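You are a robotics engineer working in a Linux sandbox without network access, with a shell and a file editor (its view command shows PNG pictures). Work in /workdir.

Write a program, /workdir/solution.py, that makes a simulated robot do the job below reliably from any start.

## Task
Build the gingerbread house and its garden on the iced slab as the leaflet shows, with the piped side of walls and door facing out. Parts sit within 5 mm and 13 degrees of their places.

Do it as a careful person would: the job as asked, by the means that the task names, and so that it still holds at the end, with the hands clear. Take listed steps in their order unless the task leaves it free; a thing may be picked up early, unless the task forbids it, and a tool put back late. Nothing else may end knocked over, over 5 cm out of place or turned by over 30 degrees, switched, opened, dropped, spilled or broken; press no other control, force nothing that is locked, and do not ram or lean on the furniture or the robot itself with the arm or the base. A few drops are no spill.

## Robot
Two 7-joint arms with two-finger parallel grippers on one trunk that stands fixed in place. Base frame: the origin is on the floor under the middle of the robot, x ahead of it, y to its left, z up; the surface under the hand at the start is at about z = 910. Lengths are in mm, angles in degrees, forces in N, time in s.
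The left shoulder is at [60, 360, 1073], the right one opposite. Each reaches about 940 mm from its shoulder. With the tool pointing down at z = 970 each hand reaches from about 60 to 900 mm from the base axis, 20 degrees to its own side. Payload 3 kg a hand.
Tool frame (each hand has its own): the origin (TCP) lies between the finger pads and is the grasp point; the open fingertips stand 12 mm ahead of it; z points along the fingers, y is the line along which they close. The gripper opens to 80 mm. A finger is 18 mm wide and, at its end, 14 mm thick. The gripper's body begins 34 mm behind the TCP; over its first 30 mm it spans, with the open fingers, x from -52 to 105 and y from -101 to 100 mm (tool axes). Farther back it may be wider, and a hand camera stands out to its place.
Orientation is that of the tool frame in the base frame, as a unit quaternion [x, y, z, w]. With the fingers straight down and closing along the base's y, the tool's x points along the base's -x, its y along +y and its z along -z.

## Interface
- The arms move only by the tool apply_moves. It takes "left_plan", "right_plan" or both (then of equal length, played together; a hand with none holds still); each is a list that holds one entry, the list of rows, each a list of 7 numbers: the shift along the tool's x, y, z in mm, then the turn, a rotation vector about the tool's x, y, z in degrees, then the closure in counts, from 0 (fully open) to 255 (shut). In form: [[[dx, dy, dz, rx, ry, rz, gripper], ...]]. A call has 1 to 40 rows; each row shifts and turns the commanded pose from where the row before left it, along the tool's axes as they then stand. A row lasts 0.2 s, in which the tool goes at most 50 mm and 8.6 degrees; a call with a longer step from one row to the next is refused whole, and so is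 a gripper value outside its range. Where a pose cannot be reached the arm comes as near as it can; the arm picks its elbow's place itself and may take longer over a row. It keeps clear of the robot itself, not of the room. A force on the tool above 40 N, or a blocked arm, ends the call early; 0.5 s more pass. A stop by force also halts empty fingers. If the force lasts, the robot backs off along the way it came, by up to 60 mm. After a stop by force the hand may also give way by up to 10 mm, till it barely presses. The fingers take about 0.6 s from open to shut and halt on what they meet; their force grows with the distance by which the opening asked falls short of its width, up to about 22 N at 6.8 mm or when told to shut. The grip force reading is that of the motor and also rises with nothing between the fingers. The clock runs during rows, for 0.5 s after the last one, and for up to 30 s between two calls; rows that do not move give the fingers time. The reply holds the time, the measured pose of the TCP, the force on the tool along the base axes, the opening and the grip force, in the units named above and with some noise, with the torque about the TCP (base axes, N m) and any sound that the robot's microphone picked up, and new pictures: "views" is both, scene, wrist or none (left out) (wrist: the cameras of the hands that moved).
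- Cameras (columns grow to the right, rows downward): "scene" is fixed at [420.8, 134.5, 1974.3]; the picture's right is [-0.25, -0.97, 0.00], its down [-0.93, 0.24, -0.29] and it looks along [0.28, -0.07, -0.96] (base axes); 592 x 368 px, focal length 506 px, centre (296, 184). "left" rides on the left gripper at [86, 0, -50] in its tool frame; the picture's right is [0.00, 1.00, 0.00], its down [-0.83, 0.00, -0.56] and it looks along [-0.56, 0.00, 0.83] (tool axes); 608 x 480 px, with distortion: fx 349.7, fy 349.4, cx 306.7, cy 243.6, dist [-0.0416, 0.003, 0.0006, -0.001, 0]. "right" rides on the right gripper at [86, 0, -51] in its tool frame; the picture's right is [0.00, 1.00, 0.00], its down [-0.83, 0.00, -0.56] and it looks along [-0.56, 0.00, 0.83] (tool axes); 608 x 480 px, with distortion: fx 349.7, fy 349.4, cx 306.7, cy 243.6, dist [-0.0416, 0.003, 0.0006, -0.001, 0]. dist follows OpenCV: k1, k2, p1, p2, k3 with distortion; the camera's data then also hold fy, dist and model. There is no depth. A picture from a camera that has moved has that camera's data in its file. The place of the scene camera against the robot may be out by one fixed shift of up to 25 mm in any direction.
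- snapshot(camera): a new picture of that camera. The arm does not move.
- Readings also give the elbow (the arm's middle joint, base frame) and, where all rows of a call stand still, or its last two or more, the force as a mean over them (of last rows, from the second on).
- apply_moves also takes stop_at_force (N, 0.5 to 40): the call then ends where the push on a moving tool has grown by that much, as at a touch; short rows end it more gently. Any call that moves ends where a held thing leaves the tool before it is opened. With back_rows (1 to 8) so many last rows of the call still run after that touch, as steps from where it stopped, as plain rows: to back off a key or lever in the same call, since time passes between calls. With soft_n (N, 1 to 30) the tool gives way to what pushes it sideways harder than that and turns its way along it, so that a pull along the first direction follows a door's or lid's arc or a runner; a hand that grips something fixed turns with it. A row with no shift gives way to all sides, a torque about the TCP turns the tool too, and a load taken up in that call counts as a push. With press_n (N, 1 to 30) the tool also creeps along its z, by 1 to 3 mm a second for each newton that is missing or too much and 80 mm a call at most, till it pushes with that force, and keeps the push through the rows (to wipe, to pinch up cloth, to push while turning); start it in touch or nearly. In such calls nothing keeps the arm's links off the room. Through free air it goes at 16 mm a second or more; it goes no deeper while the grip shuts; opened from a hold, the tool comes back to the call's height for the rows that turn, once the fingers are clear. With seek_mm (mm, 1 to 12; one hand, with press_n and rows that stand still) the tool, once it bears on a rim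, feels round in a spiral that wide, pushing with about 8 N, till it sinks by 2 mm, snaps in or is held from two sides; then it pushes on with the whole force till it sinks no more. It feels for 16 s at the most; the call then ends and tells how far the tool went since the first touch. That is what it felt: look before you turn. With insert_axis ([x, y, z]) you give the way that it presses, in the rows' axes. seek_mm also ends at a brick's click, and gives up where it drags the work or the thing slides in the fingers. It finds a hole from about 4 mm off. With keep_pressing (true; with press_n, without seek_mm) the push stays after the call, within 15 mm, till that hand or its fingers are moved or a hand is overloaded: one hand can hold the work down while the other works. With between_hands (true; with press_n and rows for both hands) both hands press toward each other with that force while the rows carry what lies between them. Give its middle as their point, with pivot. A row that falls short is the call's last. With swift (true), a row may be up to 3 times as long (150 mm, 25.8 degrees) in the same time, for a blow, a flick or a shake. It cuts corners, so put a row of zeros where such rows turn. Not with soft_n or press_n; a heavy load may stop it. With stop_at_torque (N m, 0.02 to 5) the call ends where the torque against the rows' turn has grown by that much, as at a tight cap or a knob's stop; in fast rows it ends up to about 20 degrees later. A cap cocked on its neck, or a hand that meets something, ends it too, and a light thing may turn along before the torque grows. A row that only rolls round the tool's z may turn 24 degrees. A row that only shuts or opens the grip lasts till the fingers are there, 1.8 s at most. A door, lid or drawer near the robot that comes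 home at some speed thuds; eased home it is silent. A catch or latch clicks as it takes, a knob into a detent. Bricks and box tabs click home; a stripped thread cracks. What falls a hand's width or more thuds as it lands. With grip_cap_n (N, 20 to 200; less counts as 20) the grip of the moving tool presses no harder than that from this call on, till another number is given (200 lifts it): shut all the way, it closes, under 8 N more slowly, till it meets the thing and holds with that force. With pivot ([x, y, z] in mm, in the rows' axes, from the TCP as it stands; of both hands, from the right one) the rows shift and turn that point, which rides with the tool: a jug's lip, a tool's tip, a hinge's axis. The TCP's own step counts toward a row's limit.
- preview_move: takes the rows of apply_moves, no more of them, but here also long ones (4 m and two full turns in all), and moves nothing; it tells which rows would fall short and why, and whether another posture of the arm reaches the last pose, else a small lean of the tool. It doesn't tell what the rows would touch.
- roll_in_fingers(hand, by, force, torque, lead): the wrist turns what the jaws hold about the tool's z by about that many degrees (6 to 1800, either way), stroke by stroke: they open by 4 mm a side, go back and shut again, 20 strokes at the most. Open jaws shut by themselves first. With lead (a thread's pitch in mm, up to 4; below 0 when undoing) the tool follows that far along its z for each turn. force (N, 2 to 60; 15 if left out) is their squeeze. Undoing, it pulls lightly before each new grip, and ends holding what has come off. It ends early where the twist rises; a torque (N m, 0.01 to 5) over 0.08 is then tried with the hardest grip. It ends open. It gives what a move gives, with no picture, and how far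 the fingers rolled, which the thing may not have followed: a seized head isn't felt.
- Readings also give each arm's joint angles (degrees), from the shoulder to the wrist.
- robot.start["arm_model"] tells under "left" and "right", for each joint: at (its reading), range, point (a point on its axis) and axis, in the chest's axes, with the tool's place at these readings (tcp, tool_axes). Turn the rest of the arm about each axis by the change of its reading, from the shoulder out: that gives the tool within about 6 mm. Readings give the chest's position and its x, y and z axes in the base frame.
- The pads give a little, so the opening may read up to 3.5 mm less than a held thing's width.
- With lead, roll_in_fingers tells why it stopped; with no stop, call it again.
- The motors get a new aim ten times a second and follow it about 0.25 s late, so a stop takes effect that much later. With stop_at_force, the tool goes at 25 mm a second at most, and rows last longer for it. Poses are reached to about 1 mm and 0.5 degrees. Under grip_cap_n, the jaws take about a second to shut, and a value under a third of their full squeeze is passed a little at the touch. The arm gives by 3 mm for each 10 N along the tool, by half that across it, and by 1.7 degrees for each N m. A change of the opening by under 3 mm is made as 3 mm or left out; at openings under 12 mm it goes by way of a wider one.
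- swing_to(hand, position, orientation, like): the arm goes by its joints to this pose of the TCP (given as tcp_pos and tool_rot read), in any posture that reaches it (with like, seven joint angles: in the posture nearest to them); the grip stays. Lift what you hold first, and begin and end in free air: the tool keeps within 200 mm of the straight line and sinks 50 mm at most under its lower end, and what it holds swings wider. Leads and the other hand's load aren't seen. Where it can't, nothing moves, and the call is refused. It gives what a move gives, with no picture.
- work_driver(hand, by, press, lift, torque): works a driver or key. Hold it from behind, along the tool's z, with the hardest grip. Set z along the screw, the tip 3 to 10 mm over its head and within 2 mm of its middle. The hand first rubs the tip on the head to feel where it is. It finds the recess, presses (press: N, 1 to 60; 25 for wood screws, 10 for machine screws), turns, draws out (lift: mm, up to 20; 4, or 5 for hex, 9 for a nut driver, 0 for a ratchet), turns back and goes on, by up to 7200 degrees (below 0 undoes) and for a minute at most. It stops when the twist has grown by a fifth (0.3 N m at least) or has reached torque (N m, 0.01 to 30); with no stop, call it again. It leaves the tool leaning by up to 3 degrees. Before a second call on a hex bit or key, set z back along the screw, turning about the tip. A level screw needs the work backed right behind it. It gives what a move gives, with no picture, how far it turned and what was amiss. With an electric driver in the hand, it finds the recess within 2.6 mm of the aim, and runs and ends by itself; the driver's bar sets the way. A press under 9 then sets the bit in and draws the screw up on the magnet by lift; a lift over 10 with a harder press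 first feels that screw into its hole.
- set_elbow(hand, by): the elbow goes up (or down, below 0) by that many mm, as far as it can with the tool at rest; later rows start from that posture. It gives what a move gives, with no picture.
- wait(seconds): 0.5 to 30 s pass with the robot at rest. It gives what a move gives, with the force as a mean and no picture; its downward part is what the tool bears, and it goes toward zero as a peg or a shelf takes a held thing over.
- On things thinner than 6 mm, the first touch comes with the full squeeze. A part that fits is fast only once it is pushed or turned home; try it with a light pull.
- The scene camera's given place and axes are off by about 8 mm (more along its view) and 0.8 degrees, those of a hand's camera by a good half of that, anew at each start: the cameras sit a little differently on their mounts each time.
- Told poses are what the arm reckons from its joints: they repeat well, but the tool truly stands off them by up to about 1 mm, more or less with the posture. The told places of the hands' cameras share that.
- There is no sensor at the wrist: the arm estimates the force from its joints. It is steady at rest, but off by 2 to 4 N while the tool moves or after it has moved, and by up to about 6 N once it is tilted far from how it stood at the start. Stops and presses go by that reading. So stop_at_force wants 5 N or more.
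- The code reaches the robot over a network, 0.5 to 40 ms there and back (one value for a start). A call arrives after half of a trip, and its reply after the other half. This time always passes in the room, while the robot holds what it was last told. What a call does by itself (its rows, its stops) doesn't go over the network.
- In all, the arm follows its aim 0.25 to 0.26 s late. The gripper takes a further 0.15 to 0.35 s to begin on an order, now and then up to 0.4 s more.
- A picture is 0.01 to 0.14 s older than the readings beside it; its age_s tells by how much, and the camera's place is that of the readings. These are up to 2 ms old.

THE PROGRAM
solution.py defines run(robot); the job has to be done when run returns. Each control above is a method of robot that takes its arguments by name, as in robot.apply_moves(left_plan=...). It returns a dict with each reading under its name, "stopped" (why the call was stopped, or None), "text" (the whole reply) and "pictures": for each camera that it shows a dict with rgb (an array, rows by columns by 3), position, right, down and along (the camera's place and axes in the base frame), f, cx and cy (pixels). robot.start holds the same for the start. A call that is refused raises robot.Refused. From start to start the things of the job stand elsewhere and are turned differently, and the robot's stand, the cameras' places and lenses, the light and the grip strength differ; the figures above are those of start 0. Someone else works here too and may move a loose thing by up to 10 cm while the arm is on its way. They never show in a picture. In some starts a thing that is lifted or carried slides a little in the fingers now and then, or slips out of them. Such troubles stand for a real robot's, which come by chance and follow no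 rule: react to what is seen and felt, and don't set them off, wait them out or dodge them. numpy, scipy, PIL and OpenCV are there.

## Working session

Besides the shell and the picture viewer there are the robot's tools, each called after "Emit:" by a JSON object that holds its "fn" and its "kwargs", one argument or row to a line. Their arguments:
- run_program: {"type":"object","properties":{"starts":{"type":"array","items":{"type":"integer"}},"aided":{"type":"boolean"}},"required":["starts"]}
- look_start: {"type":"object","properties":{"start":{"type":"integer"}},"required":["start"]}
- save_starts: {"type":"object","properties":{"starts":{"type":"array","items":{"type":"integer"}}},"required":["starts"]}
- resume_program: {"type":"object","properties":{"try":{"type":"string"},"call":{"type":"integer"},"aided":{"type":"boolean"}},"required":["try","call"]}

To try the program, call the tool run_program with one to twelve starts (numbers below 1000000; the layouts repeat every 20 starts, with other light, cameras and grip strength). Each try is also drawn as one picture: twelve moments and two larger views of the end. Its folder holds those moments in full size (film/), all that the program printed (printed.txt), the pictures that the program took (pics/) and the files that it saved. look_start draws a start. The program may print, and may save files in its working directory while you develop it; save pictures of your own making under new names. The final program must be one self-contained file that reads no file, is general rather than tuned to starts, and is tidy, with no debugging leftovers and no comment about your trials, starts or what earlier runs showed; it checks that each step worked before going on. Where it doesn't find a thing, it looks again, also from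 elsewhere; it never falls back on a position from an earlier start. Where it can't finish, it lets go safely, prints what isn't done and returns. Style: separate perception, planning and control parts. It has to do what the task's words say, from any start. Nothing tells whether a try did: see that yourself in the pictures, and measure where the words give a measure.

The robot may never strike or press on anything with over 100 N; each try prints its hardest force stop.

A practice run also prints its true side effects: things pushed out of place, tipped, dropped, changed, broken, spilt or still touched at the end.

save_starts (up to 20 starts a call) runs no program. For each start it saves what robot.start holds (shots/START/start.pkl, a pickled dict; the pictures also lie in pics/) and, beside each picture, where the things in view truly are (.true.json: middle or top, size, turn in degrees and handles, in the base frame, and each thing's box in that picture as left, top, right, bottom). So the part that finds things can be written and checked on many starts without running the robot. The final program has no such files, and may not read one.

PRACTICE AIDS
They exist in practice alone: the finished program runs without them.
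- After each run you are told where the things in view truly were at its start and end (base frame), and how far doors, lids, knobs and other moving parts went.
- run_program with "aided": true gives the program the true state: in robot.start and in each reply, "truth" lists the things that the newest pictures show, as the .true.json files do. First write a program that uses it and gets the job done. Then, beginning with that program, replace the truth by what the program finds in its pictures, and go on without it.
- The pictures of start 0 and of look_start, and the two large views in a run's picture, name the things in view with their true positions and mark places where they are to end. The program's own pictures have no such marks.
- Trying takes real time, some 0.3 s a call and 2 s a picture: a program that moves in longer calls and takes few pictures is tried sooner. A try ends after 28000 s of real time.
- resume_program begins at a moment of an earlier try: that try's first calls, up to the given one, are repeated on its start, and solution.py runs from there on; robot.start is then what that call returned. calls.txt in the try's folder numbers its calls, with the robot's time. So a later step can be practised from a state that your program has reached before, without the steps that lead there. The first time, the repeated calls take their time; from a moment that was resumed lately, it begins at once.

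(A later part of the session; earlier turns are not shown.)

```bash
cd /workdir; cat > w/cam.py <<'E'
import numpy as np, cv2, pickle, json
def ray(p,uv):
    uv=np.asarray(uv,float).reshape(-1,1,2)
    K=np.array([[p['f'],0,p['cx']],[0,p.get('fy',p['f']),p['cy']],[0,0,1]])
    n=cv2.undistortPoints(uv,K,np.asarray(p.get('dist',np.zeros(5)),float)).reshape(-1,2)
    return n[:,:1]*np.array(p['right'])+n[:,1:]*np.array(p['down'])+np.array(p['along'])
def onz(p,uv,z):
    r=ray(p,uv); o=np.array(p['position'])
    return o+r*((z-o[2])/r[:,2:])
def proj(p,X):
    X=np.asarray(X,float).reshape(-1,3)-np.array(p['position'])
    x=X@np.array(p['right']);y=X@np.array(p['down']);z=X@np.array(p['along'])
    x=x/z;y=y/z
    k1,k2,p1,p2,k3=p.get('dist',np.zeros(5))
    r2=x*x+y*y; g=1+k1*r2+k2*r2*r2+k3*r2**3
    xd=x*g+2*p1*x*y+p2*(r2+2*x*x); yd=y*g+p1*(r2+2*y*y)+2*p2*x*y
    return np.c_[xd*p['f']+p['cx'],yd*p.get('fy',p['f'])+p['cy']]
def start(i): return pickle.load(open(f'/workdir/shots/{i}/start.pkl','rb'))
def truth(i):
    T={}
    for c in ('scene','left','right'):
        for t in json.load(open(f'/workdir/shots/{i}/pics/000_{c}.true.json'))['things']:
            T[(t['name'],tuple(t['centre']))]=t
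    return list(T.values())
E
cd w; python3 - <<'E'
from cam import *
s=start(0);p=s['pictures']['scene']
print(onz(p,[(221,147),(398,105)],912))
for z in (1100,1150,1180): print(onz(p,[(182,23)],z))
print(onz(p,np.array([(735,530),(1070,437),(1180,745),(852,540),(982,503),(1017,610),(885,650)])/3,928))
E
```

```text
[[ 862.22016951  194.06787132  912.        ]
 [ 861.06826574 -223.07384741  912.        ]]
[[1063.99564612  203.54214988 1100.        ]]
[[1027.21218243  199.59372544 1150.        ]]
[[1005.14210422  197.22467077 1180.        ]]
[[ 774.91117348  157.10382624  928.        ]
 [ 783.11215288  -98.49124213  928.        ]
 [ 544.26176894 -107.08525308  928.        ]
 [ 746.23372136   76.88652492  928.        ]
 [ 749.83677886  -21.72512178  928.        ]
 [ 665.91051338  -24.21168803  928.        ]
 [ 661.24629425   74.24440531  928.        ]]
```

```bash
cd /workdir; cat > w/base.py <<'E'
import numpy as np, cv2, pickle, json
from scipy.spatial.transform import Rotation as Rot
DOWN=np.array([[-1.,0,0],[0,1,0],[0,0,-1]])
def rz(a): return Rot.from_euler('z',a,degrees=True).as_matrix()
def ry(a): return Rot.from_euler('y',a,degrees=True).as_matrix()
def rx(a): return Rot.from_euler('x',a,degrees=True).as_matrix()
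class H:
    def __init__(s,robot,name):
        s.r=robot;s.n=name;s.g=0;s.last=robot.start;s.sync(robot.start)
    def sync(s,rep):
        s.p=np.array(rep[s.n+'_tcp_pos'],float);s.R=Rot.from_quat(rep[s.n+'_tool_rot']).as_matrix()
    def rows(s,p,R,step=45,ang=8):
        d=p-s.p;rv=Rot.from_matrix(s.R.T@R).as_rotvec()
        n=max(1,int(np.ceil(max(np.linalg.norm(d)/step,np.degrees(np.linalg.norm(rv))/ang))))
        out=[];Rc=s.R
        for i in range(n):
            out.append([*(Rc.T@d/n),*np.degrees(rv/n),s.g]);Rc=Rc@Rot.from_rotvec(rv/n).as_matrix()
        return [[float(x) for x in r] for r in out]
    def go(s,p,R=None,step=45,**kw):
        p=np.array(p,float);R=s.R if R is None else R
        rows=s.rows(p,R,step)
        rep=s.r.apply_moves(**{s.n+'_plan':[rows]},**kw)
        s.last=rep
        e=np.array(rep[s.n+'_tcp_pos'])-p
        s.p=p;s.R=R
        if rep['stopped'] or np.linalg.norm(e)>3:
            print('ERR',s.n,p,e.round(1),rep['stopped']);print(rep['text']);s.sync(rep)
        return rep
    def look(s,cam,along_pitch,yaw=0):
        "camera at cam, looking at pitch below the horizontal"
        R=rz(yaw)@ry(-(56-along_pitch))@DOWN
        return s.go(np.array(cam)-R@np.array([86,0,-50.]),R)
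N=[0]
def snap(robot,c,tag=''):
    rep=robot.snapshot(camera=c)
    p=rep['pictures'][c]
    N[0]+=1
    pickle.dump(p,open(f'v{N[0]:02d}_{c}{tag}.pkl','wb'))
    return rep
E
cat w/base.py > solution.py; cat >> solution.py <<'E'
def run(robot):
    L=H(robot,'left');Rr=H(robot,'right')
    print([m for m in dir(robot) if not m.startswith('_')])
    Rr.go([450,-400,1250],DOWN)
    L.go([500,100,1260],DOWN)
    rep=L.look([690,-10,1260],35); r=snap(robot,'left'); print(r.keys()); print(r['text']); print(rep['text']); print(rep['pictures'].keys())
    for z,x in ((1235,800),(1160,750)):
        for y in (130,30,-70,-150):
            L.look([x,y,z],35); snap(robot,'left')
    L.go([600,100,1260],DOWN)
    L.look([680,40,1200],90); snap(robot,'left')
    L.look([560,40,1150],60); snap(robot,'left')
    L.go([560,400,1260],DOWN)
    L.look([680,380,1220],90); snap(robot,'left')
    L.look([520,380,1150],56); snap(robot,'left')
    snap(robot,'scene')
    Rr.look([680,-270,1220],90); snap(robot,'right')
    Rr.look([520,-270,1150],56); snap(robot,'right')
E
```

```text
(no output)
```

Emit:
{"fn": "run_program", "kwargs": {
  "starts": [0]
}}

```text
start 0: the program ran to its end; ended at 33 s after 35 calls; force stops 0; side effects: none; picture: runs/003_start0/film.png
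truly, at the start (base frame, mm): iced cake slab middle [682.0, 40.0, 919.0], turned -88.0 degrees; plain gable wall middle [778.0, 454.0, 968.0], turned -74.0 degrees; star gable wall middle [735.0, 442.0, 968.0], turned -74.0 degrees; gingerbread side wall middle [692.0, 429.0, 950.0], turned -74.0 degrees; gingerbread roof panel middle [750.0, -192.0, 944.0], turned -98.0 degrees; gingerbread fence middle [605.0, 404.0, 941.0], turned -74.0 degrees; peppermint stick middle [644.0, -172.0, 953.0], turned -98.0 degrees; gingerbread side wall middle [649.0, 417.0, 950.0], turned -74.0 degrees; gingerbread roof panel middle [738.0, -276.0, 944.0], turned -98.0 degrees; gingerbread fence middle [562.0, 391.0, 941.0], turned -74.0 degrees; peppermint stick middle [637.0, -222.0, 953.0], turned -98.0 degrees; wafer roll middle [592.0, -271.0, 928.0], turned 177.0 degrees; chocolate door middle [672.0, 283.0, 947.0], turned -74.0 degrees; gingerbread chimney middle [619.0, -350.0, 977.0], turned -98.0 degrees; green tree biscuit middle [816.0, 325.0, 956.0], turned -74.0 degrees; white tree biscuit middle [744.0, 304.0, 961.0], turned -74.0 degrees
truly, at the end (base frame, mm): iced cake slab middle [682.0, 40.0, 919.0], turned -88.0 degrees; plain gable wall middle [778.0, 454.0, 968.0], turned -74.0 degrees; star gable wall middle [735.0, 442.0, 968.0], turned -74.0 degrees; gingerbread side wall middle [692.0, 429.0, 950.0], turned -74.0 degrees; gingerbread roof panel middle [750.0, -192.0, 944.0], turned -98.0 degrees; gingerbread fence middle [605.0, 404.0, 941.0], turned -74.0 degrees; peppermint stick middle [644.0, -172.0, 953.0], turned -98.0 degrees; gingerbread side wall middle [649.0, 417.0, 950.0], turned -74.0 degrees; gingerbread roof panel middle [738.0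, -276.0, 944.0], turned -98.0 degrees; gingerbread fence middle [562.0, 391.0, 941.0], turned -74.0 degrees; peppermint stick middle [637.0, -222.0, 953.0], turned -98.0 degrees; wafer roll middle [592.0, -271.0, 928.0], turned 177.0 degrees; chocolate door middle [672.0, 283.0, 947.0], turned -74.0 degrees; gingerbread chimney middle [619.0, -350.0, 977.0], turned -98.0 degrees; green tree biscuit middle [816.0, 325.0, 956.0], turned -74.0 degrees; white tree biscuit middle [744.0, 304.0, 961.0], turned -74.0 degrees
w 3 (row 3: the arm is stretched; short by 20.0 mm and 3.0 degrees)
right_tcp_pos: [451.3, -399.3, 1250.3]
right_tool_rot: [0.001, 1.0, 0.0, 0.001]
right_wrist_force: [-0.6, 1.2, -1.5]
right_ft_torque: [-0.17, -0.13, -0.14]
right_finger_gap: 80.1
right_finger_force: 0.1
right_joint angles: [-0.3, -29.3, -4.0, 121.3, -2.0, 87.8, -3.7]
right_elbow: [-22.9, -365.1, 1388.9]
left joints allow a turn about the tool's z of: [240.0, -90.0]
chest position: [0.1, 0.0, 1073.1]
chest axes: [[1.0, 0.0, 0.0001], [0.0, 1.0, 0.0], [-0.0001, 0.0, 1.0]]
ERR left [ 723.33758607  380.         1130.45753167] [-31.    3.6  23.8] None
t: 25.2
left_tcp_pos: [692.3, 383.6, 1154.3]
left_tool_rot: [0.001, 0.971, 0.0, -0.24]
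left_wrist_force: [3.4, -3.9, 1.0]
left_ft_torque: [0.19, 0.17, -0.04]
left_finger_gap: 80.1
left_finger_force: 0.0
left_joint angles: [1.3, 50.1, -9.7, 27.5, 5.5, 130.5, -4.4]
left_elbow: [355.0, 367.1, 1213.9]
left hand out of reach, approached as far as the arm can: row 5 (row 5: the arm is stretched; short by 39.0 mm and 6.0 degrees)
right_tcp_pos: [451.3, -399.3, 1250.3]
right_tool_rot: [0.001, 1.0, 0.0, 0.001]
right_wrist_force: [-0.1, 0.7, -1.0]
right_ft_torque: [-0.02, -0.15, 0.04]
right_finger_gap: 80.1
right_finger_force: 0.1
right_joint angles: [-0.3, -29.3, -4.0, 121.3, -2.0, 87.8, -3.7]
right_elbow: [-22.9, -365.1, 1388.9]
left joints allow a turn about the tool's z of: [210.0, -120.0]
chest position: [0.1, 0.0, 1073.1]
chest axes: [[1.0, 0.0, 0.0], [0.0, 1.0, 0.0], [0.0, 0.0, 1.0]]
ERR right [ 723.33758607 -270.         1130.45753167] [-35.9 -16.7  16. ] None
t: 30.4
left_tcp_pos: [606.9, 380.2, 1100.5]
left_tool_rot: [0.0, 1.0, 0.003, -0.002]
left_wrist_force: [2.2, -0.9, 0.0]
left_ft_torque: [-0.03, 0.28, 0.01]
left_finger_gap: 80.1
left_finger_force: 0.0
left_joint angles: [7.2, -1.2, -9.1, 115.5, -0.5, 65.9, -1.7]
left_elbow: [136.0, 364.0, 1391.2]
right_tcp_pos: [687.4, -286.7, 1146.5]
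right_tool_rot: [0.0, 0.967, 0.001, -0.253]
right_wrist_force: [-1.1, 0.9, -0.6]
right_ft_torque: [-0.09, -0.11, 0.17]
right_finger_gap: 80.1
right_finger_force: 0.0
right_joint angles: [5.1, 50.8, 1.1, 27.0, 2.9, 131.2, 7.4]
right_elbow: [356.1, -331.8, 1208.8]
right hand out of reach, approached as far as the arm can: row 7 (row 7: the arm is stretched; short by 4.0 mm and 0.0 degrees)
right joints allow a turn about the tool's z of: [110.0, -220.0]
chest position: [0.2, 0.0, 1073.1]
chest axes: [[1.0, 0.0001, -0.0001], [-0.0001, 1.0, 0.0], [0.0001, 0.0, 1.0]]
```

```bash
cd /workdir; ls runs/003_start0 runs/003_start0/pics; head -80 runs/003_start0/printed.txt; cat runs/003_start0/calls.txt | head
```

```text
runs/003_start0:
calls.txt
film
film.png
pics
printed.txt
solution.py
v01_left.pkl
v02_left.pkl
v03_left.pkl
v04_left.pkl
v05_left.pkl
v06_left.pkl
v07_left.pkl
v08_left.pkl
v09_left.pkl
v10_left.pkl
v11_left.pkl
v12_left.pkl
v13_left.pkl
v14_scene.pkl
v15_right.pkl
v16_right.pkl

runs/003_start0/pics:
000_left.json
000_left.png
000_right.json
000_right.png
000_scene.json
000_scene.png
005_left.json
005_left.png
007_left.json
007_left.png
009_left.json
009_left.png
011_left.json
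011_left.png
013_left.json
013_left.png
016_left.json
016_left.png
018_left.json
018_left.png
020_left.json
020_left.png
022_left.json
022_left.png
026_left.json
026_left.png
028_left.json
028_left.png
032_left.json
032_left.png
034_left.json
034_left.png
035_scene.json
035_scene.png
037_right.json
037_right.png
040_right.json
040_right.png
['Refused', 'start']
ERR left [ 788.20631416  -10.         1244.14062234] [-42.2  16.6   2.7] None
t: 5.9
left_tcp_pos: [746.0, 6.6, 1246.8]
left_tool_rot: [0.001, 0.987, 0.001, 0.158]
left_wrist_force: [1.6, -1.8, 2.1]
left_ft_torque: [0.31, 0.38, 0.07]
left_finger_gap: 80.1
left_finger_force: 0.1
left_joint angles: [26.1, 46.4, 11.2, 27.4, -17.8, 90.9, 30.0]
left_elbow: [309.0, 220.0, 1231.9]
left hand out of reach, approached as far as the arm can: row 7 (row 7: the arm is stretched; short by 45.0 mm and 3.0 degrees)
right_tcp_pos: [451.4, -399.4, 1250.3]
right_tool_rot: [0.001, 1.0, 0.0, 0.001]
right_wrist_force: [-0.1, -0.1, 0.6]
right_ft_torque: [-0.03, -0.28, 0.05]
right_finger_gap: 80.1
right_finger_force: 0.0
right_joint angles: [-0.3, -29.2, -4.1, 121.3, -2.0, 87.8, -3.7]
right_elbow: [-21.9, -365.2, 1388.9]
left joints allow a turn about the tool's z of: [240.0, -90.0]
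chest position: [0.0, 0.0, 1073.1]
chest axes: [[1.0, -0.0001, 0.0001], [0.0001, 1.0, 0.0], [-0.0001, 0.0, 1.0]]
dict_keys(['stopped', 'text', 'taken', 'pictures'])
taken
t: 5.9
left_tcp_pos: [746.0, 6.6, 1246.8]
left_tool_rot: [0.001, 0.987, 0.001, 0.158]
left_wrist_force: [1.6, -1.8, 2.1]
left_ft_torque: [0.31, 0.38, 0.07]
left_finger_gap: 80.1
left_finger_force: 0.1
left_joint angles: [26.1, 46.4, 11.2, 27.4, -17.8, 90.9, 30.0]
left_elbow: [309.0, 220.0, 1231.9]
left hand out of reach, approached as far as the arm can: row 7 (row 7: the arm is stretched; short by 45.0 mm and 3.0 degrees)
right_tcp_pos: [451.4, -399.4, 1250.3]
right_tool_rot: [0.001, 1.0, 0.0, 0.001]
right_wrist_force: [-0.1, -0.1, 0.6]
right_ft_torque: [-0.03, -0.28, 0.05]
right_finger_gap: 80.1
right_finger_force: 0.0
right_joint angles: [-0.3, -29.2, -4.1, 121.3, -2.0, 87.8, -3.7]
right_elbow: [-21.9, -365.2, 1388.9]
left joints allow a turn about the tool's z of: [240.0, -90.0]
chest position: [0.0, 0.0, 1073.1]
chest axes: [[1.0, -0.0001, 0.0001], [0.0001, 1.0, 0.0], [-0.0001, 0.0, 1.0]]
dict_keys([])
ERR left [ 898.20631416  130.         1219.14062234] [-146.1 -116.6   24.8] None
t: 6.9
left_tcp_pos: [752.1, 13.4, 1243.9]
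left_tool_rot: [0.001, 0.987, 0.0, 0.158]
left_wrist_force: [2.3, -0.1, 1.1]
left_ft_torque: [-0.19, 0.17, 0.08]
left_finger_gap: 80.1
left_finger_force: 0.1
left_joint angles: [26.2, 46.6, 8.6, 27.6, -15.5, 90.2, 28.9]
left_elbow: [310.8, 223.0, 1231.2]
left hand out of reach, approached as far as the arm can: row 1 (row 1: the arm is stretched; short by 30.0 mm and 0.0 degrees)
right_tcp_pos: [451.5, -399.3, 1250.3]
right_tool_rot: [0.001, 1.0, 0.0, 0.001]
right_wrist_force: [0.0, -0.2, 0.2]
right_ft_torque: [-0.04, -0.15, 0.03]
right_finger_gap: 80.1
right_finger_force: 0.0
right_joint angles: [-0.3, -29.2, -4.0, 121.3, -2.0, 87.8, -3.7]
right_elbow: [-21.9, -365.2, 1388.9]
left joints allow a turn about the tool's z of: [240.0, -90.0]
chest position: [0.1, 0.0, 1073.1]
chest axes: [[1.0, 0.0, 0.0], [0.0, 1.0, 0.0], [0.0, 0.0, 1.0]]
ERR left [ 898.20631416   30.         1219.14062234] [-145.3  -16.    24.2] None
t: 7.9
left_tcp_pos: [752.9, 14.0, 1243.3]
left_tool_rot: [0.001, 0.987, 0.0, 0.158]
left_wrist_force: [1.9, -0.4, -0.2]
left_ft_torque: [-0.15, 0.24, -0.06]
left_finger_gap: 80.1
left_finger_force: 0.1
left_joint angles: [26.8, 46.0, 6.2, 28.6, -13.6, 89.6, 28.6]
left_elbow: [310.1, 223.9, 1234.1]
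left hand out of reach, approached as far as the arm can: row 1 (row 1: the arm is stretched; short by 36.0 mm and 1.0 degrees)
1 2.3 s apply_moves
2 3.5 s apply_moves
3 5.9 s apply_moves
4 5.9 s snapshot
5 6.9 s apply_moves
6 6.9 s snapshot
7 7.9 s apply_moves
8 7.9 s snapshot
9 8.9 s apply_moves
10 8.9 s snapshot
```

View /workdir/runs/003_start0/film.png

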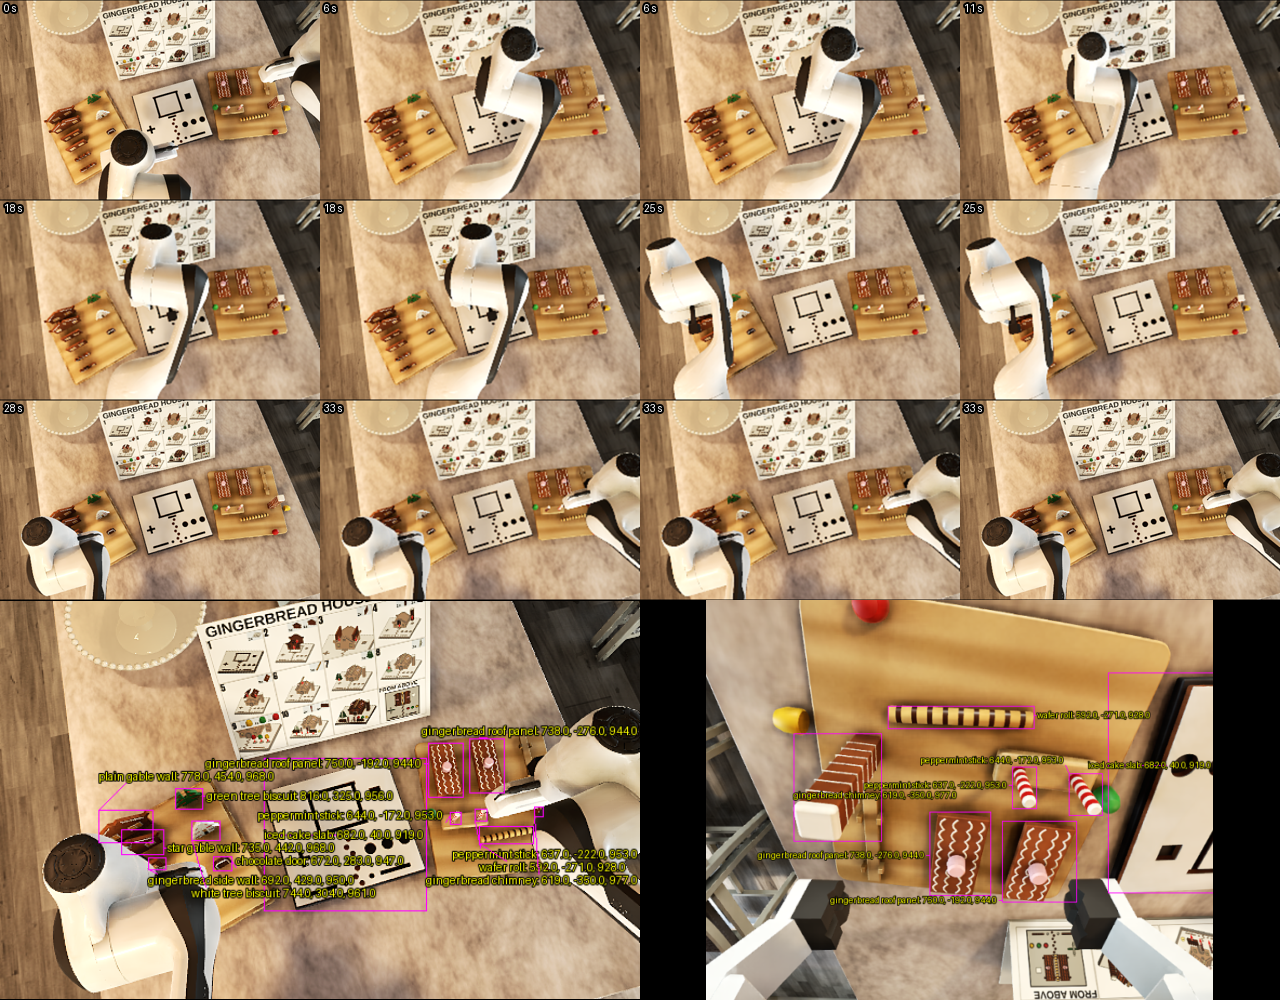

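```bash
cd /workdir/w; python3 - <<'E'
from cam import *
import glob
fs=sorted(glob.glob('../runs/003_start0/v*.pkl'))
ims=[]
for f in fs:
    p=pickle.load(open(f,'rb'))
    if 'scene' in f: continue
    print(f,p['position'],p['along'])
    ims.append(cv2.rotate(p['rgb'][:,:,::-1],cv2.ROTATE_180))
cv2.imwrite('a.png',np.vstack([np.hstack(ims[i:i+3]) for i in (0,3,6)]))
cv2.imwrite('b.png',np.vstack([np.hstack(ims[i:i+3]) for i in (9,12)]))
E
```

```text
../runs/003_start0/v01_left.pkl [ 648.3    6.5 1268.1] [ 7.924e-01 -7.000e-04 -6.099e-01]
../runs/003_start0/v02_left.pkl [ 654.3   13.6 1265.4] [ 0.7932 -0.0008 -0.609 ]
../runs/003_start0/v03_left.pkl [ 655.1   14.  1264.4] [ 0.7934 -0.0014 -0.6087]
../runs/003_start0/v04_left.pkl [ 655.2   13.9 1264.6] [ 0.7946 -0.0023 -0.6072]
../runs/003_start0/v05_left.pkl [ 655.8   13.7 1263.3] [ 0.7941 -0.002  -0.6078]
../runs/003_start0/v06_left.pkl [ 748.9  129.5 1160.5] [ 0.8228 -0.0031 -0.5683]
../runs/003_start0/v07_left.pkl [ 748.2   85.3 1160. ] [ 8.235e-01  7.000e-04 -5.674e-01]
../runs/003_start0/v08_left.pkl [ 747.3   82.3 1159.9] [ 8.239e-01  7.000e-04 -5.666e-01]
../runs/003_start0/v09_left.pkl [ 745.9   79.  1159.2] [ 0.8237  0.0013 -0.5669]
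../runs/003_start0/v10_left.pkl [ 593.7   70.7 1258.7] [ 0.2965 -0.0015 -0.9551]
../runs/003_start0/v11_left.pkl [ 559.6   39.6 1152.1] [ 0.5005  0.0035 -0.8657]
../runs/003_start0/v12_left.pkl [ 639.5  383.7 1239.6] [ 1.133e-01 -2.000e-04 -9.936e-01]
../runs/003_start0/v13_left.pkl [ 520.9  380.1 1151.7] [ 0.5595  0.0035 -0.8289]
../runs/003_start0/v15_right.pkl [ 637.1 -287.  1233.3] [ 0.0866  0.001  -0.9962]
../runs/003_start0/v16_right.pkl [ 519.2 -271.4 1151.2] [ 0.5608 -0.0035 -0.828 ]
```

View /workdir/w/a.png

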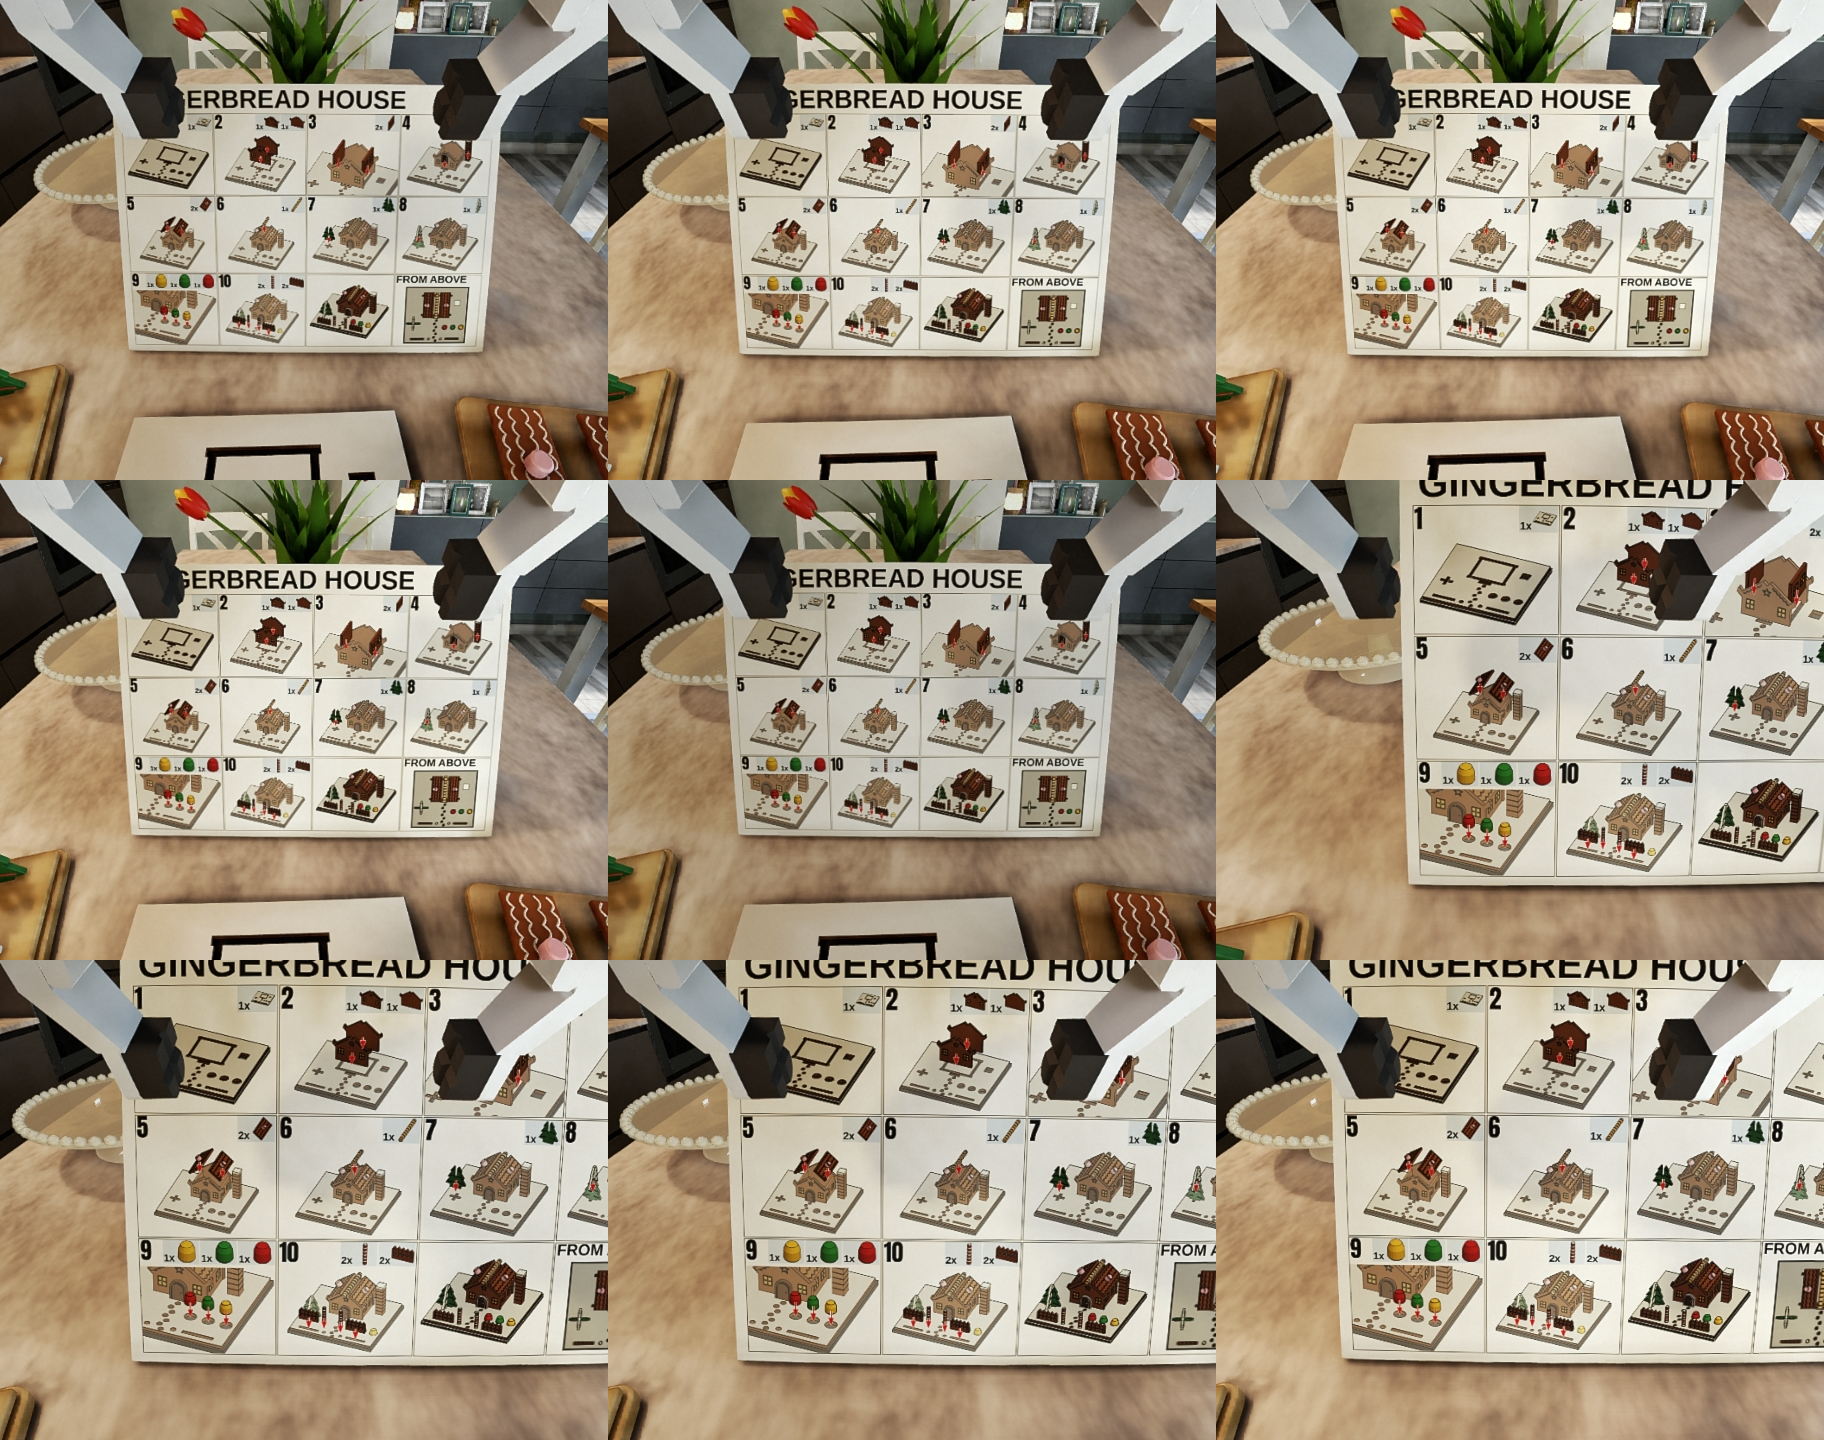

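View /workdir/w/b.png

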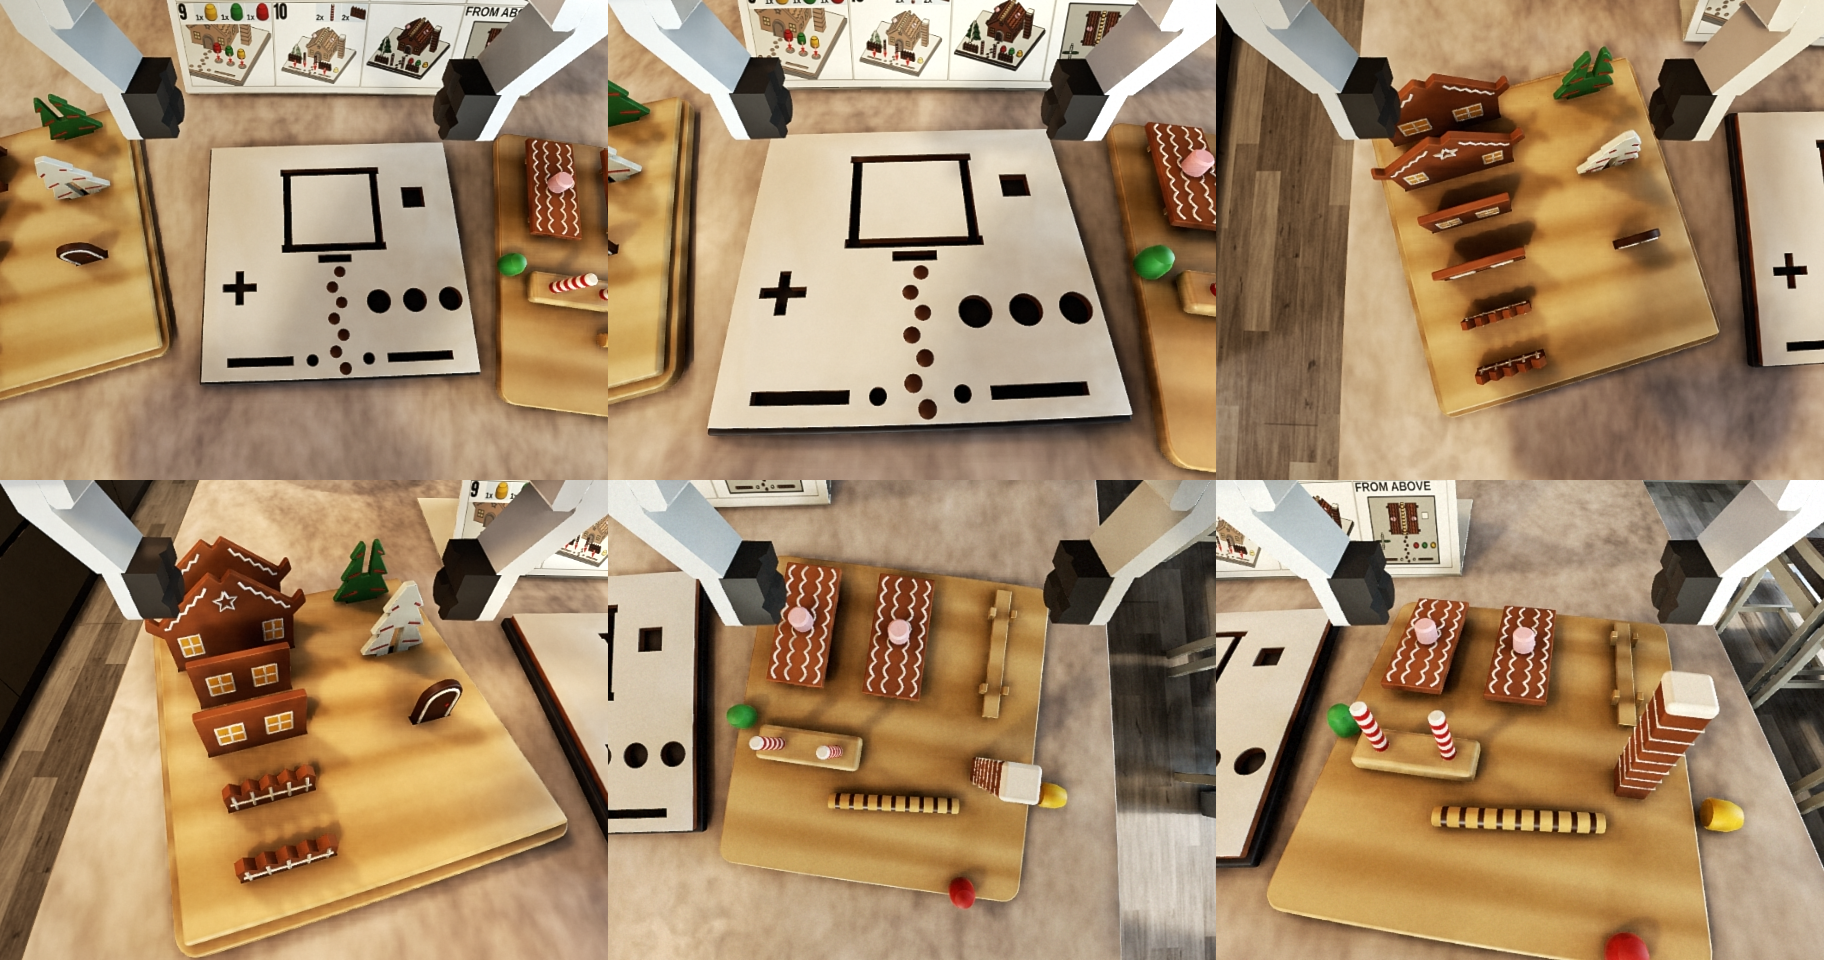

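Emit:
{"fn": "save_starts", "kwargs": {
  "starts": [20,21,22,23,24,25,26,27,28,29,30,31,32,33,34,35,36,37,38,39]
}}

```text
shots/20: start.pkl, pics/000_scene.true.json, pics/000_right.true.json, pics/000_left.true.json
shots/21: start.pkl, pics/000_scene.true.json, pics/000_right.true.json, pics/000_left.true.json
shots/22: start.pkl, pics/000_scene.true.json, pics/000_right.true.json, pics/000_left.true.json
shots/23: start.pkl, pics/000_scene.true.json, pics/000_right.true.json, pics/000_left.true.json
shots/24: start.pkl, pics/000_scene.true.json, pics/000_right.true.json, pics/000_left.true.json
shots/25: start.pkl, pics/000_scene.true.json, pics/000_right.true.json, pics/000_left.true.json
shots/26: start.pkl, pics/000_scene.true.json, pics/000_right.true.json, pics/000_left.true.json
shots/27: start.pkl, pics/000_scene.true.json, pics/000_right.true.json, pics/000_left.true.json
shots/28: start.pkl, pics/000_scene.true.json, pics/000_right.true.json, pics/000_left.true.json
shots/29: start.pkl, pics/000_scene.true.json, pics/000_right.true.json, pics/000_left.true.json
shots/30: start.pkl, pics/000_scene.true.json, pics/000_right.true.json, pics/000_left.true.json
shots/31: start.pkl, pics/000_scene.true.json, pics/000_right.true.json, pics/000_left.true.json
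shots/32: start.pkl, pics/000_scene.true.json, pics/000_right.true.json, pics/000_left.true.json
shots/33: start.pkl, pics/000_scene.true.json, pics/000_right.true.json, pics/000_left.true.json
shots/34: start.pkl, pics/000_scene.true.json, pics/000_right.true.json, pics/000_left.true.json
shots/35: start.pkl, pics/000_scene.true.json, pics/000_right.true.json, pics/000_left.true.json
shots/36: start.pkl, pics/000_scene.true.json, pics/000_right.true.json, pics/000_left.true.json
shots/37: start.pkl, pics/000_scene.true.json, pics/000_right.true.json, pics/000_left.true.json
shots/38: start.pkl, pics/000_scene.true.json, pics/000_right.true.json, pics/000_left.true.json
shots/39: start.pkl, pics/000_scene.true.json, pics/000_right.true.json, pics/000_left.true.json
```

```bash
cd /workdir/w; python3 - <<'E'
from cam import *
for i in list(range(0,20)):
  for j in (i,i+20):
    T=truth(j);s=start(j)
    g=lambda n:[(t['centre'],t['yaw']) for t in T if t['name']==n]
    print(j,g('iced cake slab'),g('plain gable wall'),g('wafer roll'),s['left_tcp_pos'],s['pictures']['scene']['position'],s['pictures']['left']['f'],s['pictures']['left']['dist'][0],s['pictures']['left']['rgb'].shape[:2])
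E
```

```text
0 [([682.0, 40.0, 919.0], -88.0)] [([778.0, 454.0, 968.0], -74.0)] [([592.0, -271.0, 928.0], 177.0)] [508.6, 180.4, 1182.5] [ 420.8  134.5 1974.3] 349.7 -0.0416 (480, 608)
20 [([682.0, 40.0, 919.0], -88.0)] [([778.0, 454.0, 968.0], -74.0)] [([592.0, -271.0, 928.0], 177.0)] [644.8, 253.2, 1227.9] [  19.5  952.7 1706.3] 349.7 -0.0416 (480, 608)
1 [([700.0, -65.0, 919.0], -90.0)] [([784.0, 295.0, 968.0], -94.0)] [([544.0, -202.0, 917.0], -94.0)] [558.9, 33.1, 1237.0] [ 440.6  132.2 1961.9] 349.7 -0.0416 (480, 608)
21 [([700.0, -65.0, 919.0], -90.0)] [([784.0, 295.0, 968.0], -94.0)] [([544.0, -202.0, 917.0], -94.0)] [600.2, 38.0, 1149.2] [ 377.1   87.6 1956.6] 349.7 -0.0416 (480, 608)
2 [([722.0, -63.0, 919.0], -91.0)] [([860.0, 339.0, 968.0], -84.0)] [([628.0, -154.0, 934.0], -54.0)] [516.9, 43.1, 1259.5] [ 551.8  264.2 1919.5] 349.7 -0.0416 (480, 608)
22 [([722.0, -63.0, 919.0], -91.0)] [([860.0, 339.0, 968.0], -84.0)] [([628.0, -154.0, 934.0], -54.0)] [548.9, 68.3, 1242.7] [ 430.8   90.1 1931. ] 349.7 -0.0416 (480, 608)
3 [([699.0, -14.0, 919.0], -95.0)] [([781.0, 392.0, 968.0], -78.0)] [([889.0, -341.0, 916.0], -16.0)] [606.5, 105.6, 1224.0] [ 452.8  218.2 1952.3] 349.7 -0.0416 (480, 608)
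23 [([699.0, -14.0, 919.0], -95.0)] [([781.0, 392.0, 968.0], -78.0)] [([889.0, -341.0, 916.0], -16.0)] [538.9, 150.1, 1210.8] [ 453.3  105.6 1973.7] 349.7 -0.0416 (480, 608)
4 [([732.0, 19.0, 919.0], -89.0)] [([782.0, 429.0, 968.0], -84.0)] [([547.0, -461.0, 916.0], 52.0)] [535.0, 217.2, 1216.5] [ 427.6  217.2 1979.8] 349.7 -0.0416 (480, 608)
24 [([732.0, 19.0, 919.0], -89.0)] [([782.0, 429.0, 968.0], -84.0)] [([547.0, -461.0, 916.0], 52.0)] [617.4, 278.7, 1226.5] [ 233.4 1051.4 1704.8] 349.7 -0.0416 (480, 608)
5 [([681.0, 50.0, 919.0], -90.0)] [([827.0, 404.0, 968.0], -90.0)] [([772.0, -396.0, 928.0], -80.0)] [556.8, 159.1, 1172.4] [ 299.7  816.6 1376.7] 349.7 -0.0416 (480, 608)
25 [([681.0, 50.0, 919.0], -90.0)] [([827.0, 404.0, 968.0], -90.0)] [([772.0, -396.0, 928.0], -80.0)] [624.1, 279.6, 1185.0] [ 294.9 -690.7 2067.2] 349.7 -0.0416 (480, 608)
6 [([750.0, 33.0, 919.0], -92.0)] [([867.0, 411.0, 968.0], -90.0)] [([851.0, -70.0, 934.0], 90.0)] [472.4, 110.7, 1257.3] [ 481.   230.5 1935.8] 349.7 -0.0416 (480, 608)
26 [([750.0, 33.0, 919.0], -92.0)] [([867.0, 411.0, 968.0], -90.0)] [([851.0, -70.0, 934.0], 90.0)] [588.9, 154.0, 1180.8] [ 491.3  329.2 1911.1] 349.7 -0.0416 (480, 608)
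7 [([685.0, 40.0, 919.0], -91.0)] [([806.0, 437.0, 968.0], -86.0)] [([693.0, -427.0, 916.0], 109.0)] [601.9, 244.5, 1187.0] [ 367.5  249.  1944.1] 349.7 -0.0416 (480, 608)
27 [([685.0, 40.0, 919.0], -91.0)] [([806.0, 437.0, 968.0], -86.0)] [([693.0, -427.0, 916.0], 109.0)] [590.8, 216.8, 1207.7] [ 417.9  235.7 1963.1] 349.7 -0.0416 (480, 608)
8 [([707.0, 52.0, 919.0], -90.0)] [([812.0, 430.0, 968.0], -84.0)] [([727.0, -85.0, 933.0], -56.0)] [653.5, 176.3, 1211.9] [ 462.2  263.1 1951.3] 349.7 -0.0416 (480, 608)
28 [([707.0, 52.0, 919.0], -90.0)] [([812.0, 430.0, 968.0], -84.0)] [([727.0, -85.0, 933.0], -56.0)] [632.6, 195.9, 1178.9] [ 454.6  160.1 1971.1] 349.7 -0.0416 (480, 608)
9 [([689.0, 32.0, 919.0], -94.0)] [([811.0, 423.0, 968.0], -88.0)] [([743.0, -372.0, 933.0], -169.0)] [597.2, 241.4, 1169.3] [ 455.6  314.6 1930.6] 349.7 -0.0416 (480, 608)
29 [([689.0, 32.0, 919.0], -94.0)] [([812.0, 423.0, 968.0], -88.0)] [([743.0, -372.0, 933.0], -169.0)] [629.3, 261.3, 1237.2] [ 402.4  262.1 1932.3] 349.7 -0.0416 (480, 608)
10 [([787.0, 28.0, 919.0], -93.0)] [([831.0, 401.0, 968.0], -85.0)] [([573.0, -404.0, 916.0], 17.0)] [619.6, 192.1, 1238.2] [ 380.7 -503.2 1789.3] 349.7 -0.0416 (480, 608)
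30 [([787.0, 28.0, 919.0], -93.0)] [([831.0, 401.0, 968.0], -85.0)] [([573.0, -404.0, 916.0], 17.0)] [475.7, 96.2, 1210.9] [ 513.9   83.8 1987.9] 349.7 -0.0416 (480, 608)
11 [([672.0, 137.0, 919.0], -90.0)] [([799.0, 525.0, 968.0], -91.0)] [([698.0, 19.0, 934.0], 93.0)] [595.4, 314.3, 1188.3] [ 418.5  257.5 1944.8] 349.7 -0.0416 (480, 608)
31 [([672.0, 137.0, 919.0], -90.0)] [([799.0, 525.0, 968.0], -91.0)] [([698.0, 19.0, 934.0], 93.0)] [584.7, 253.3, 1182.4] [ 449.2  202.4 1956.4] 349.7 -0.0416 (480, 608)
12 [([752.0, -18.0, 919.0], -94.0)] [([842.0, 372.0, 968.0], -93.0)] [([706.0, -497.0, 916.0], -96.0)] [665.3, 214.7, 1150.0] [ 170.7 -709.7 2041.6] 349.7 -0.0416 (480, 608)
32 [([752.0, -18.0, 919.0], -94.0)] [([842.0, 372.0, 968.0], -93.0)] [([706.0, -497.0, 916.0], -96.0)] [530.1, 186.7, 1222.5] [ 453.6 -693.2 1697.8] 349.7 -0.0416 (480, 608)
13 [([743.0, 97.0, 919.0], -91.0)] [([819.0, 472.0, 968.0], -83.0)] [([901.0, -323.0, 928.0], 143.0)] [597.0, 287.6, 1240.5] [ 448.  254. 2005.] 349.7 -0.0416 (480, 608)
33 [([743.0, 97.0, 919.0], -91.0)] [([819.0, 472.0, 968.0], -83.0)] [([901.0, -323.0, 928.0], 143.0)] [605.7, 272.4, 1233.8] [ 452.7  316.4 1992.2] 349.7 -0.0416 (480, 608)
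14 [([725.0, 27.0, 919.0], -94.0)] [([788.0, 430.0, 968.0], -85.0)] [([692.0, -462.0, 916.0], -26.0)] [525.3, 197.7, 1167.2] [ 354.6  160.7 1984.3] 349.7 -0.0416 (480, 608)
34 [([725.0, 27.0, 919.0], -94.0)] [([788.0, 430.0, 968.0], -85.0)] [([692.0, -462.0, 916.0], -26.0)] [469.9, 120.9, 1228.5] [  79.2  680.8 1426.4] 349.7 -0.0416 (480, 608)
15 [([779.0, -22.0, 919.0], -94.0)] [([831.0, 344.0, 968.0], -89.0)] [([805.0, -124.0, 934.0], -54.0)] [520.9, 83.7, 1218.5] [ 435.1   40.9 1973.6] 349.7 -0.0416 (480, 608)
35 [([779.0, -22.0, 919.0], -94.0)] [([831.0, 344.0, 968.0], -89.0)] [([804.0, -124.0, 934.0], -54.0)] [595.9, 99.4, 1184.3] [ 478.4  243.5 1938.5] 349.7 -0.0416 (480, 608)
16 [([781.0, 70.0, 919.0], -91.0)] [([858.0, 443.0, 968.0], -86.0)] [([812.0, -298.0, 928.0], 96.0)] [549.4, 208.5, 1195.7] [ 475.5  183.9 1929.1] 349.7 -0.0416 (480, 608)
36 [([781.0, 70.0, 919.0], -91.0)] [([858.0, 443.0, 968.0], -86.0)] [([812.0, -298.0, 928.0], 96.0)] [548.2, 250.0, 1159.2] [ 506.8  212.8 1936.7] 349.7 -0.0416 (480, 608)
17 [([700.0, 35.0, 919.0], -90.0)] [([825.0, 407.0, 968.0], -99.0)] [([617.0, -387.0, 928.0], 89.0)] [604.6, 172.9, 1258.5] [ 473.9  113.  1958.1] 349.7 -0.0416 (480, 608)
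37 [([700.0, 35.0, 919.0], -90.0)] [([825.0, 407.0, 968.0], -99.0)] [([617.0, -387.0, 928.0], 89.0)] [586.4, 197.5, 1212.5] [ 483.8  179.4 1952.2] 349.7 -0.0416 (480, 608)
18 [([702.0, 89.0, 919.0], -91.0)] [([805.0, 439.0, 968.0], -95.0)] [([491.0, -255.0, 923.0], 44.0)] [617.7, 202.9, 1152.5] [ 420.5  207.5 1956.7] 349.7 -0.0416 (480, 608)
38 [([702.0, 89.0, 919.0], -91.0)] [([805.0, 439.0, 968.0], -95.0)] [([491.0, -255.0, 923.0], 44.0)] [549.9, 213.0, 1234.4] [ 400.2  111.4 1963.1] 349.7 -0.0416 (480, 608)
19 [([666.0, -61.0, 919.0], -90.0)] [([782.0, 317.0, 968.0], -83.0)] [([658.0, -562.0, 916.0], -108.0)] [553.6, 84.2, 1230.0] [ 425.8   39.2 1989.9] 349.7 -0.0416 (480, 608)
39 [([666.0, -61.0, 919.0], -90.0)] [([782.0, 317.0, 968.0], -83.0)] [([658.0, -562.0, 916.0], -108.0)] [641.5, 126.6, 1214.6] [ 179.3  885.8 1768.1] 349.7 -0.0416 (480, 608)
```

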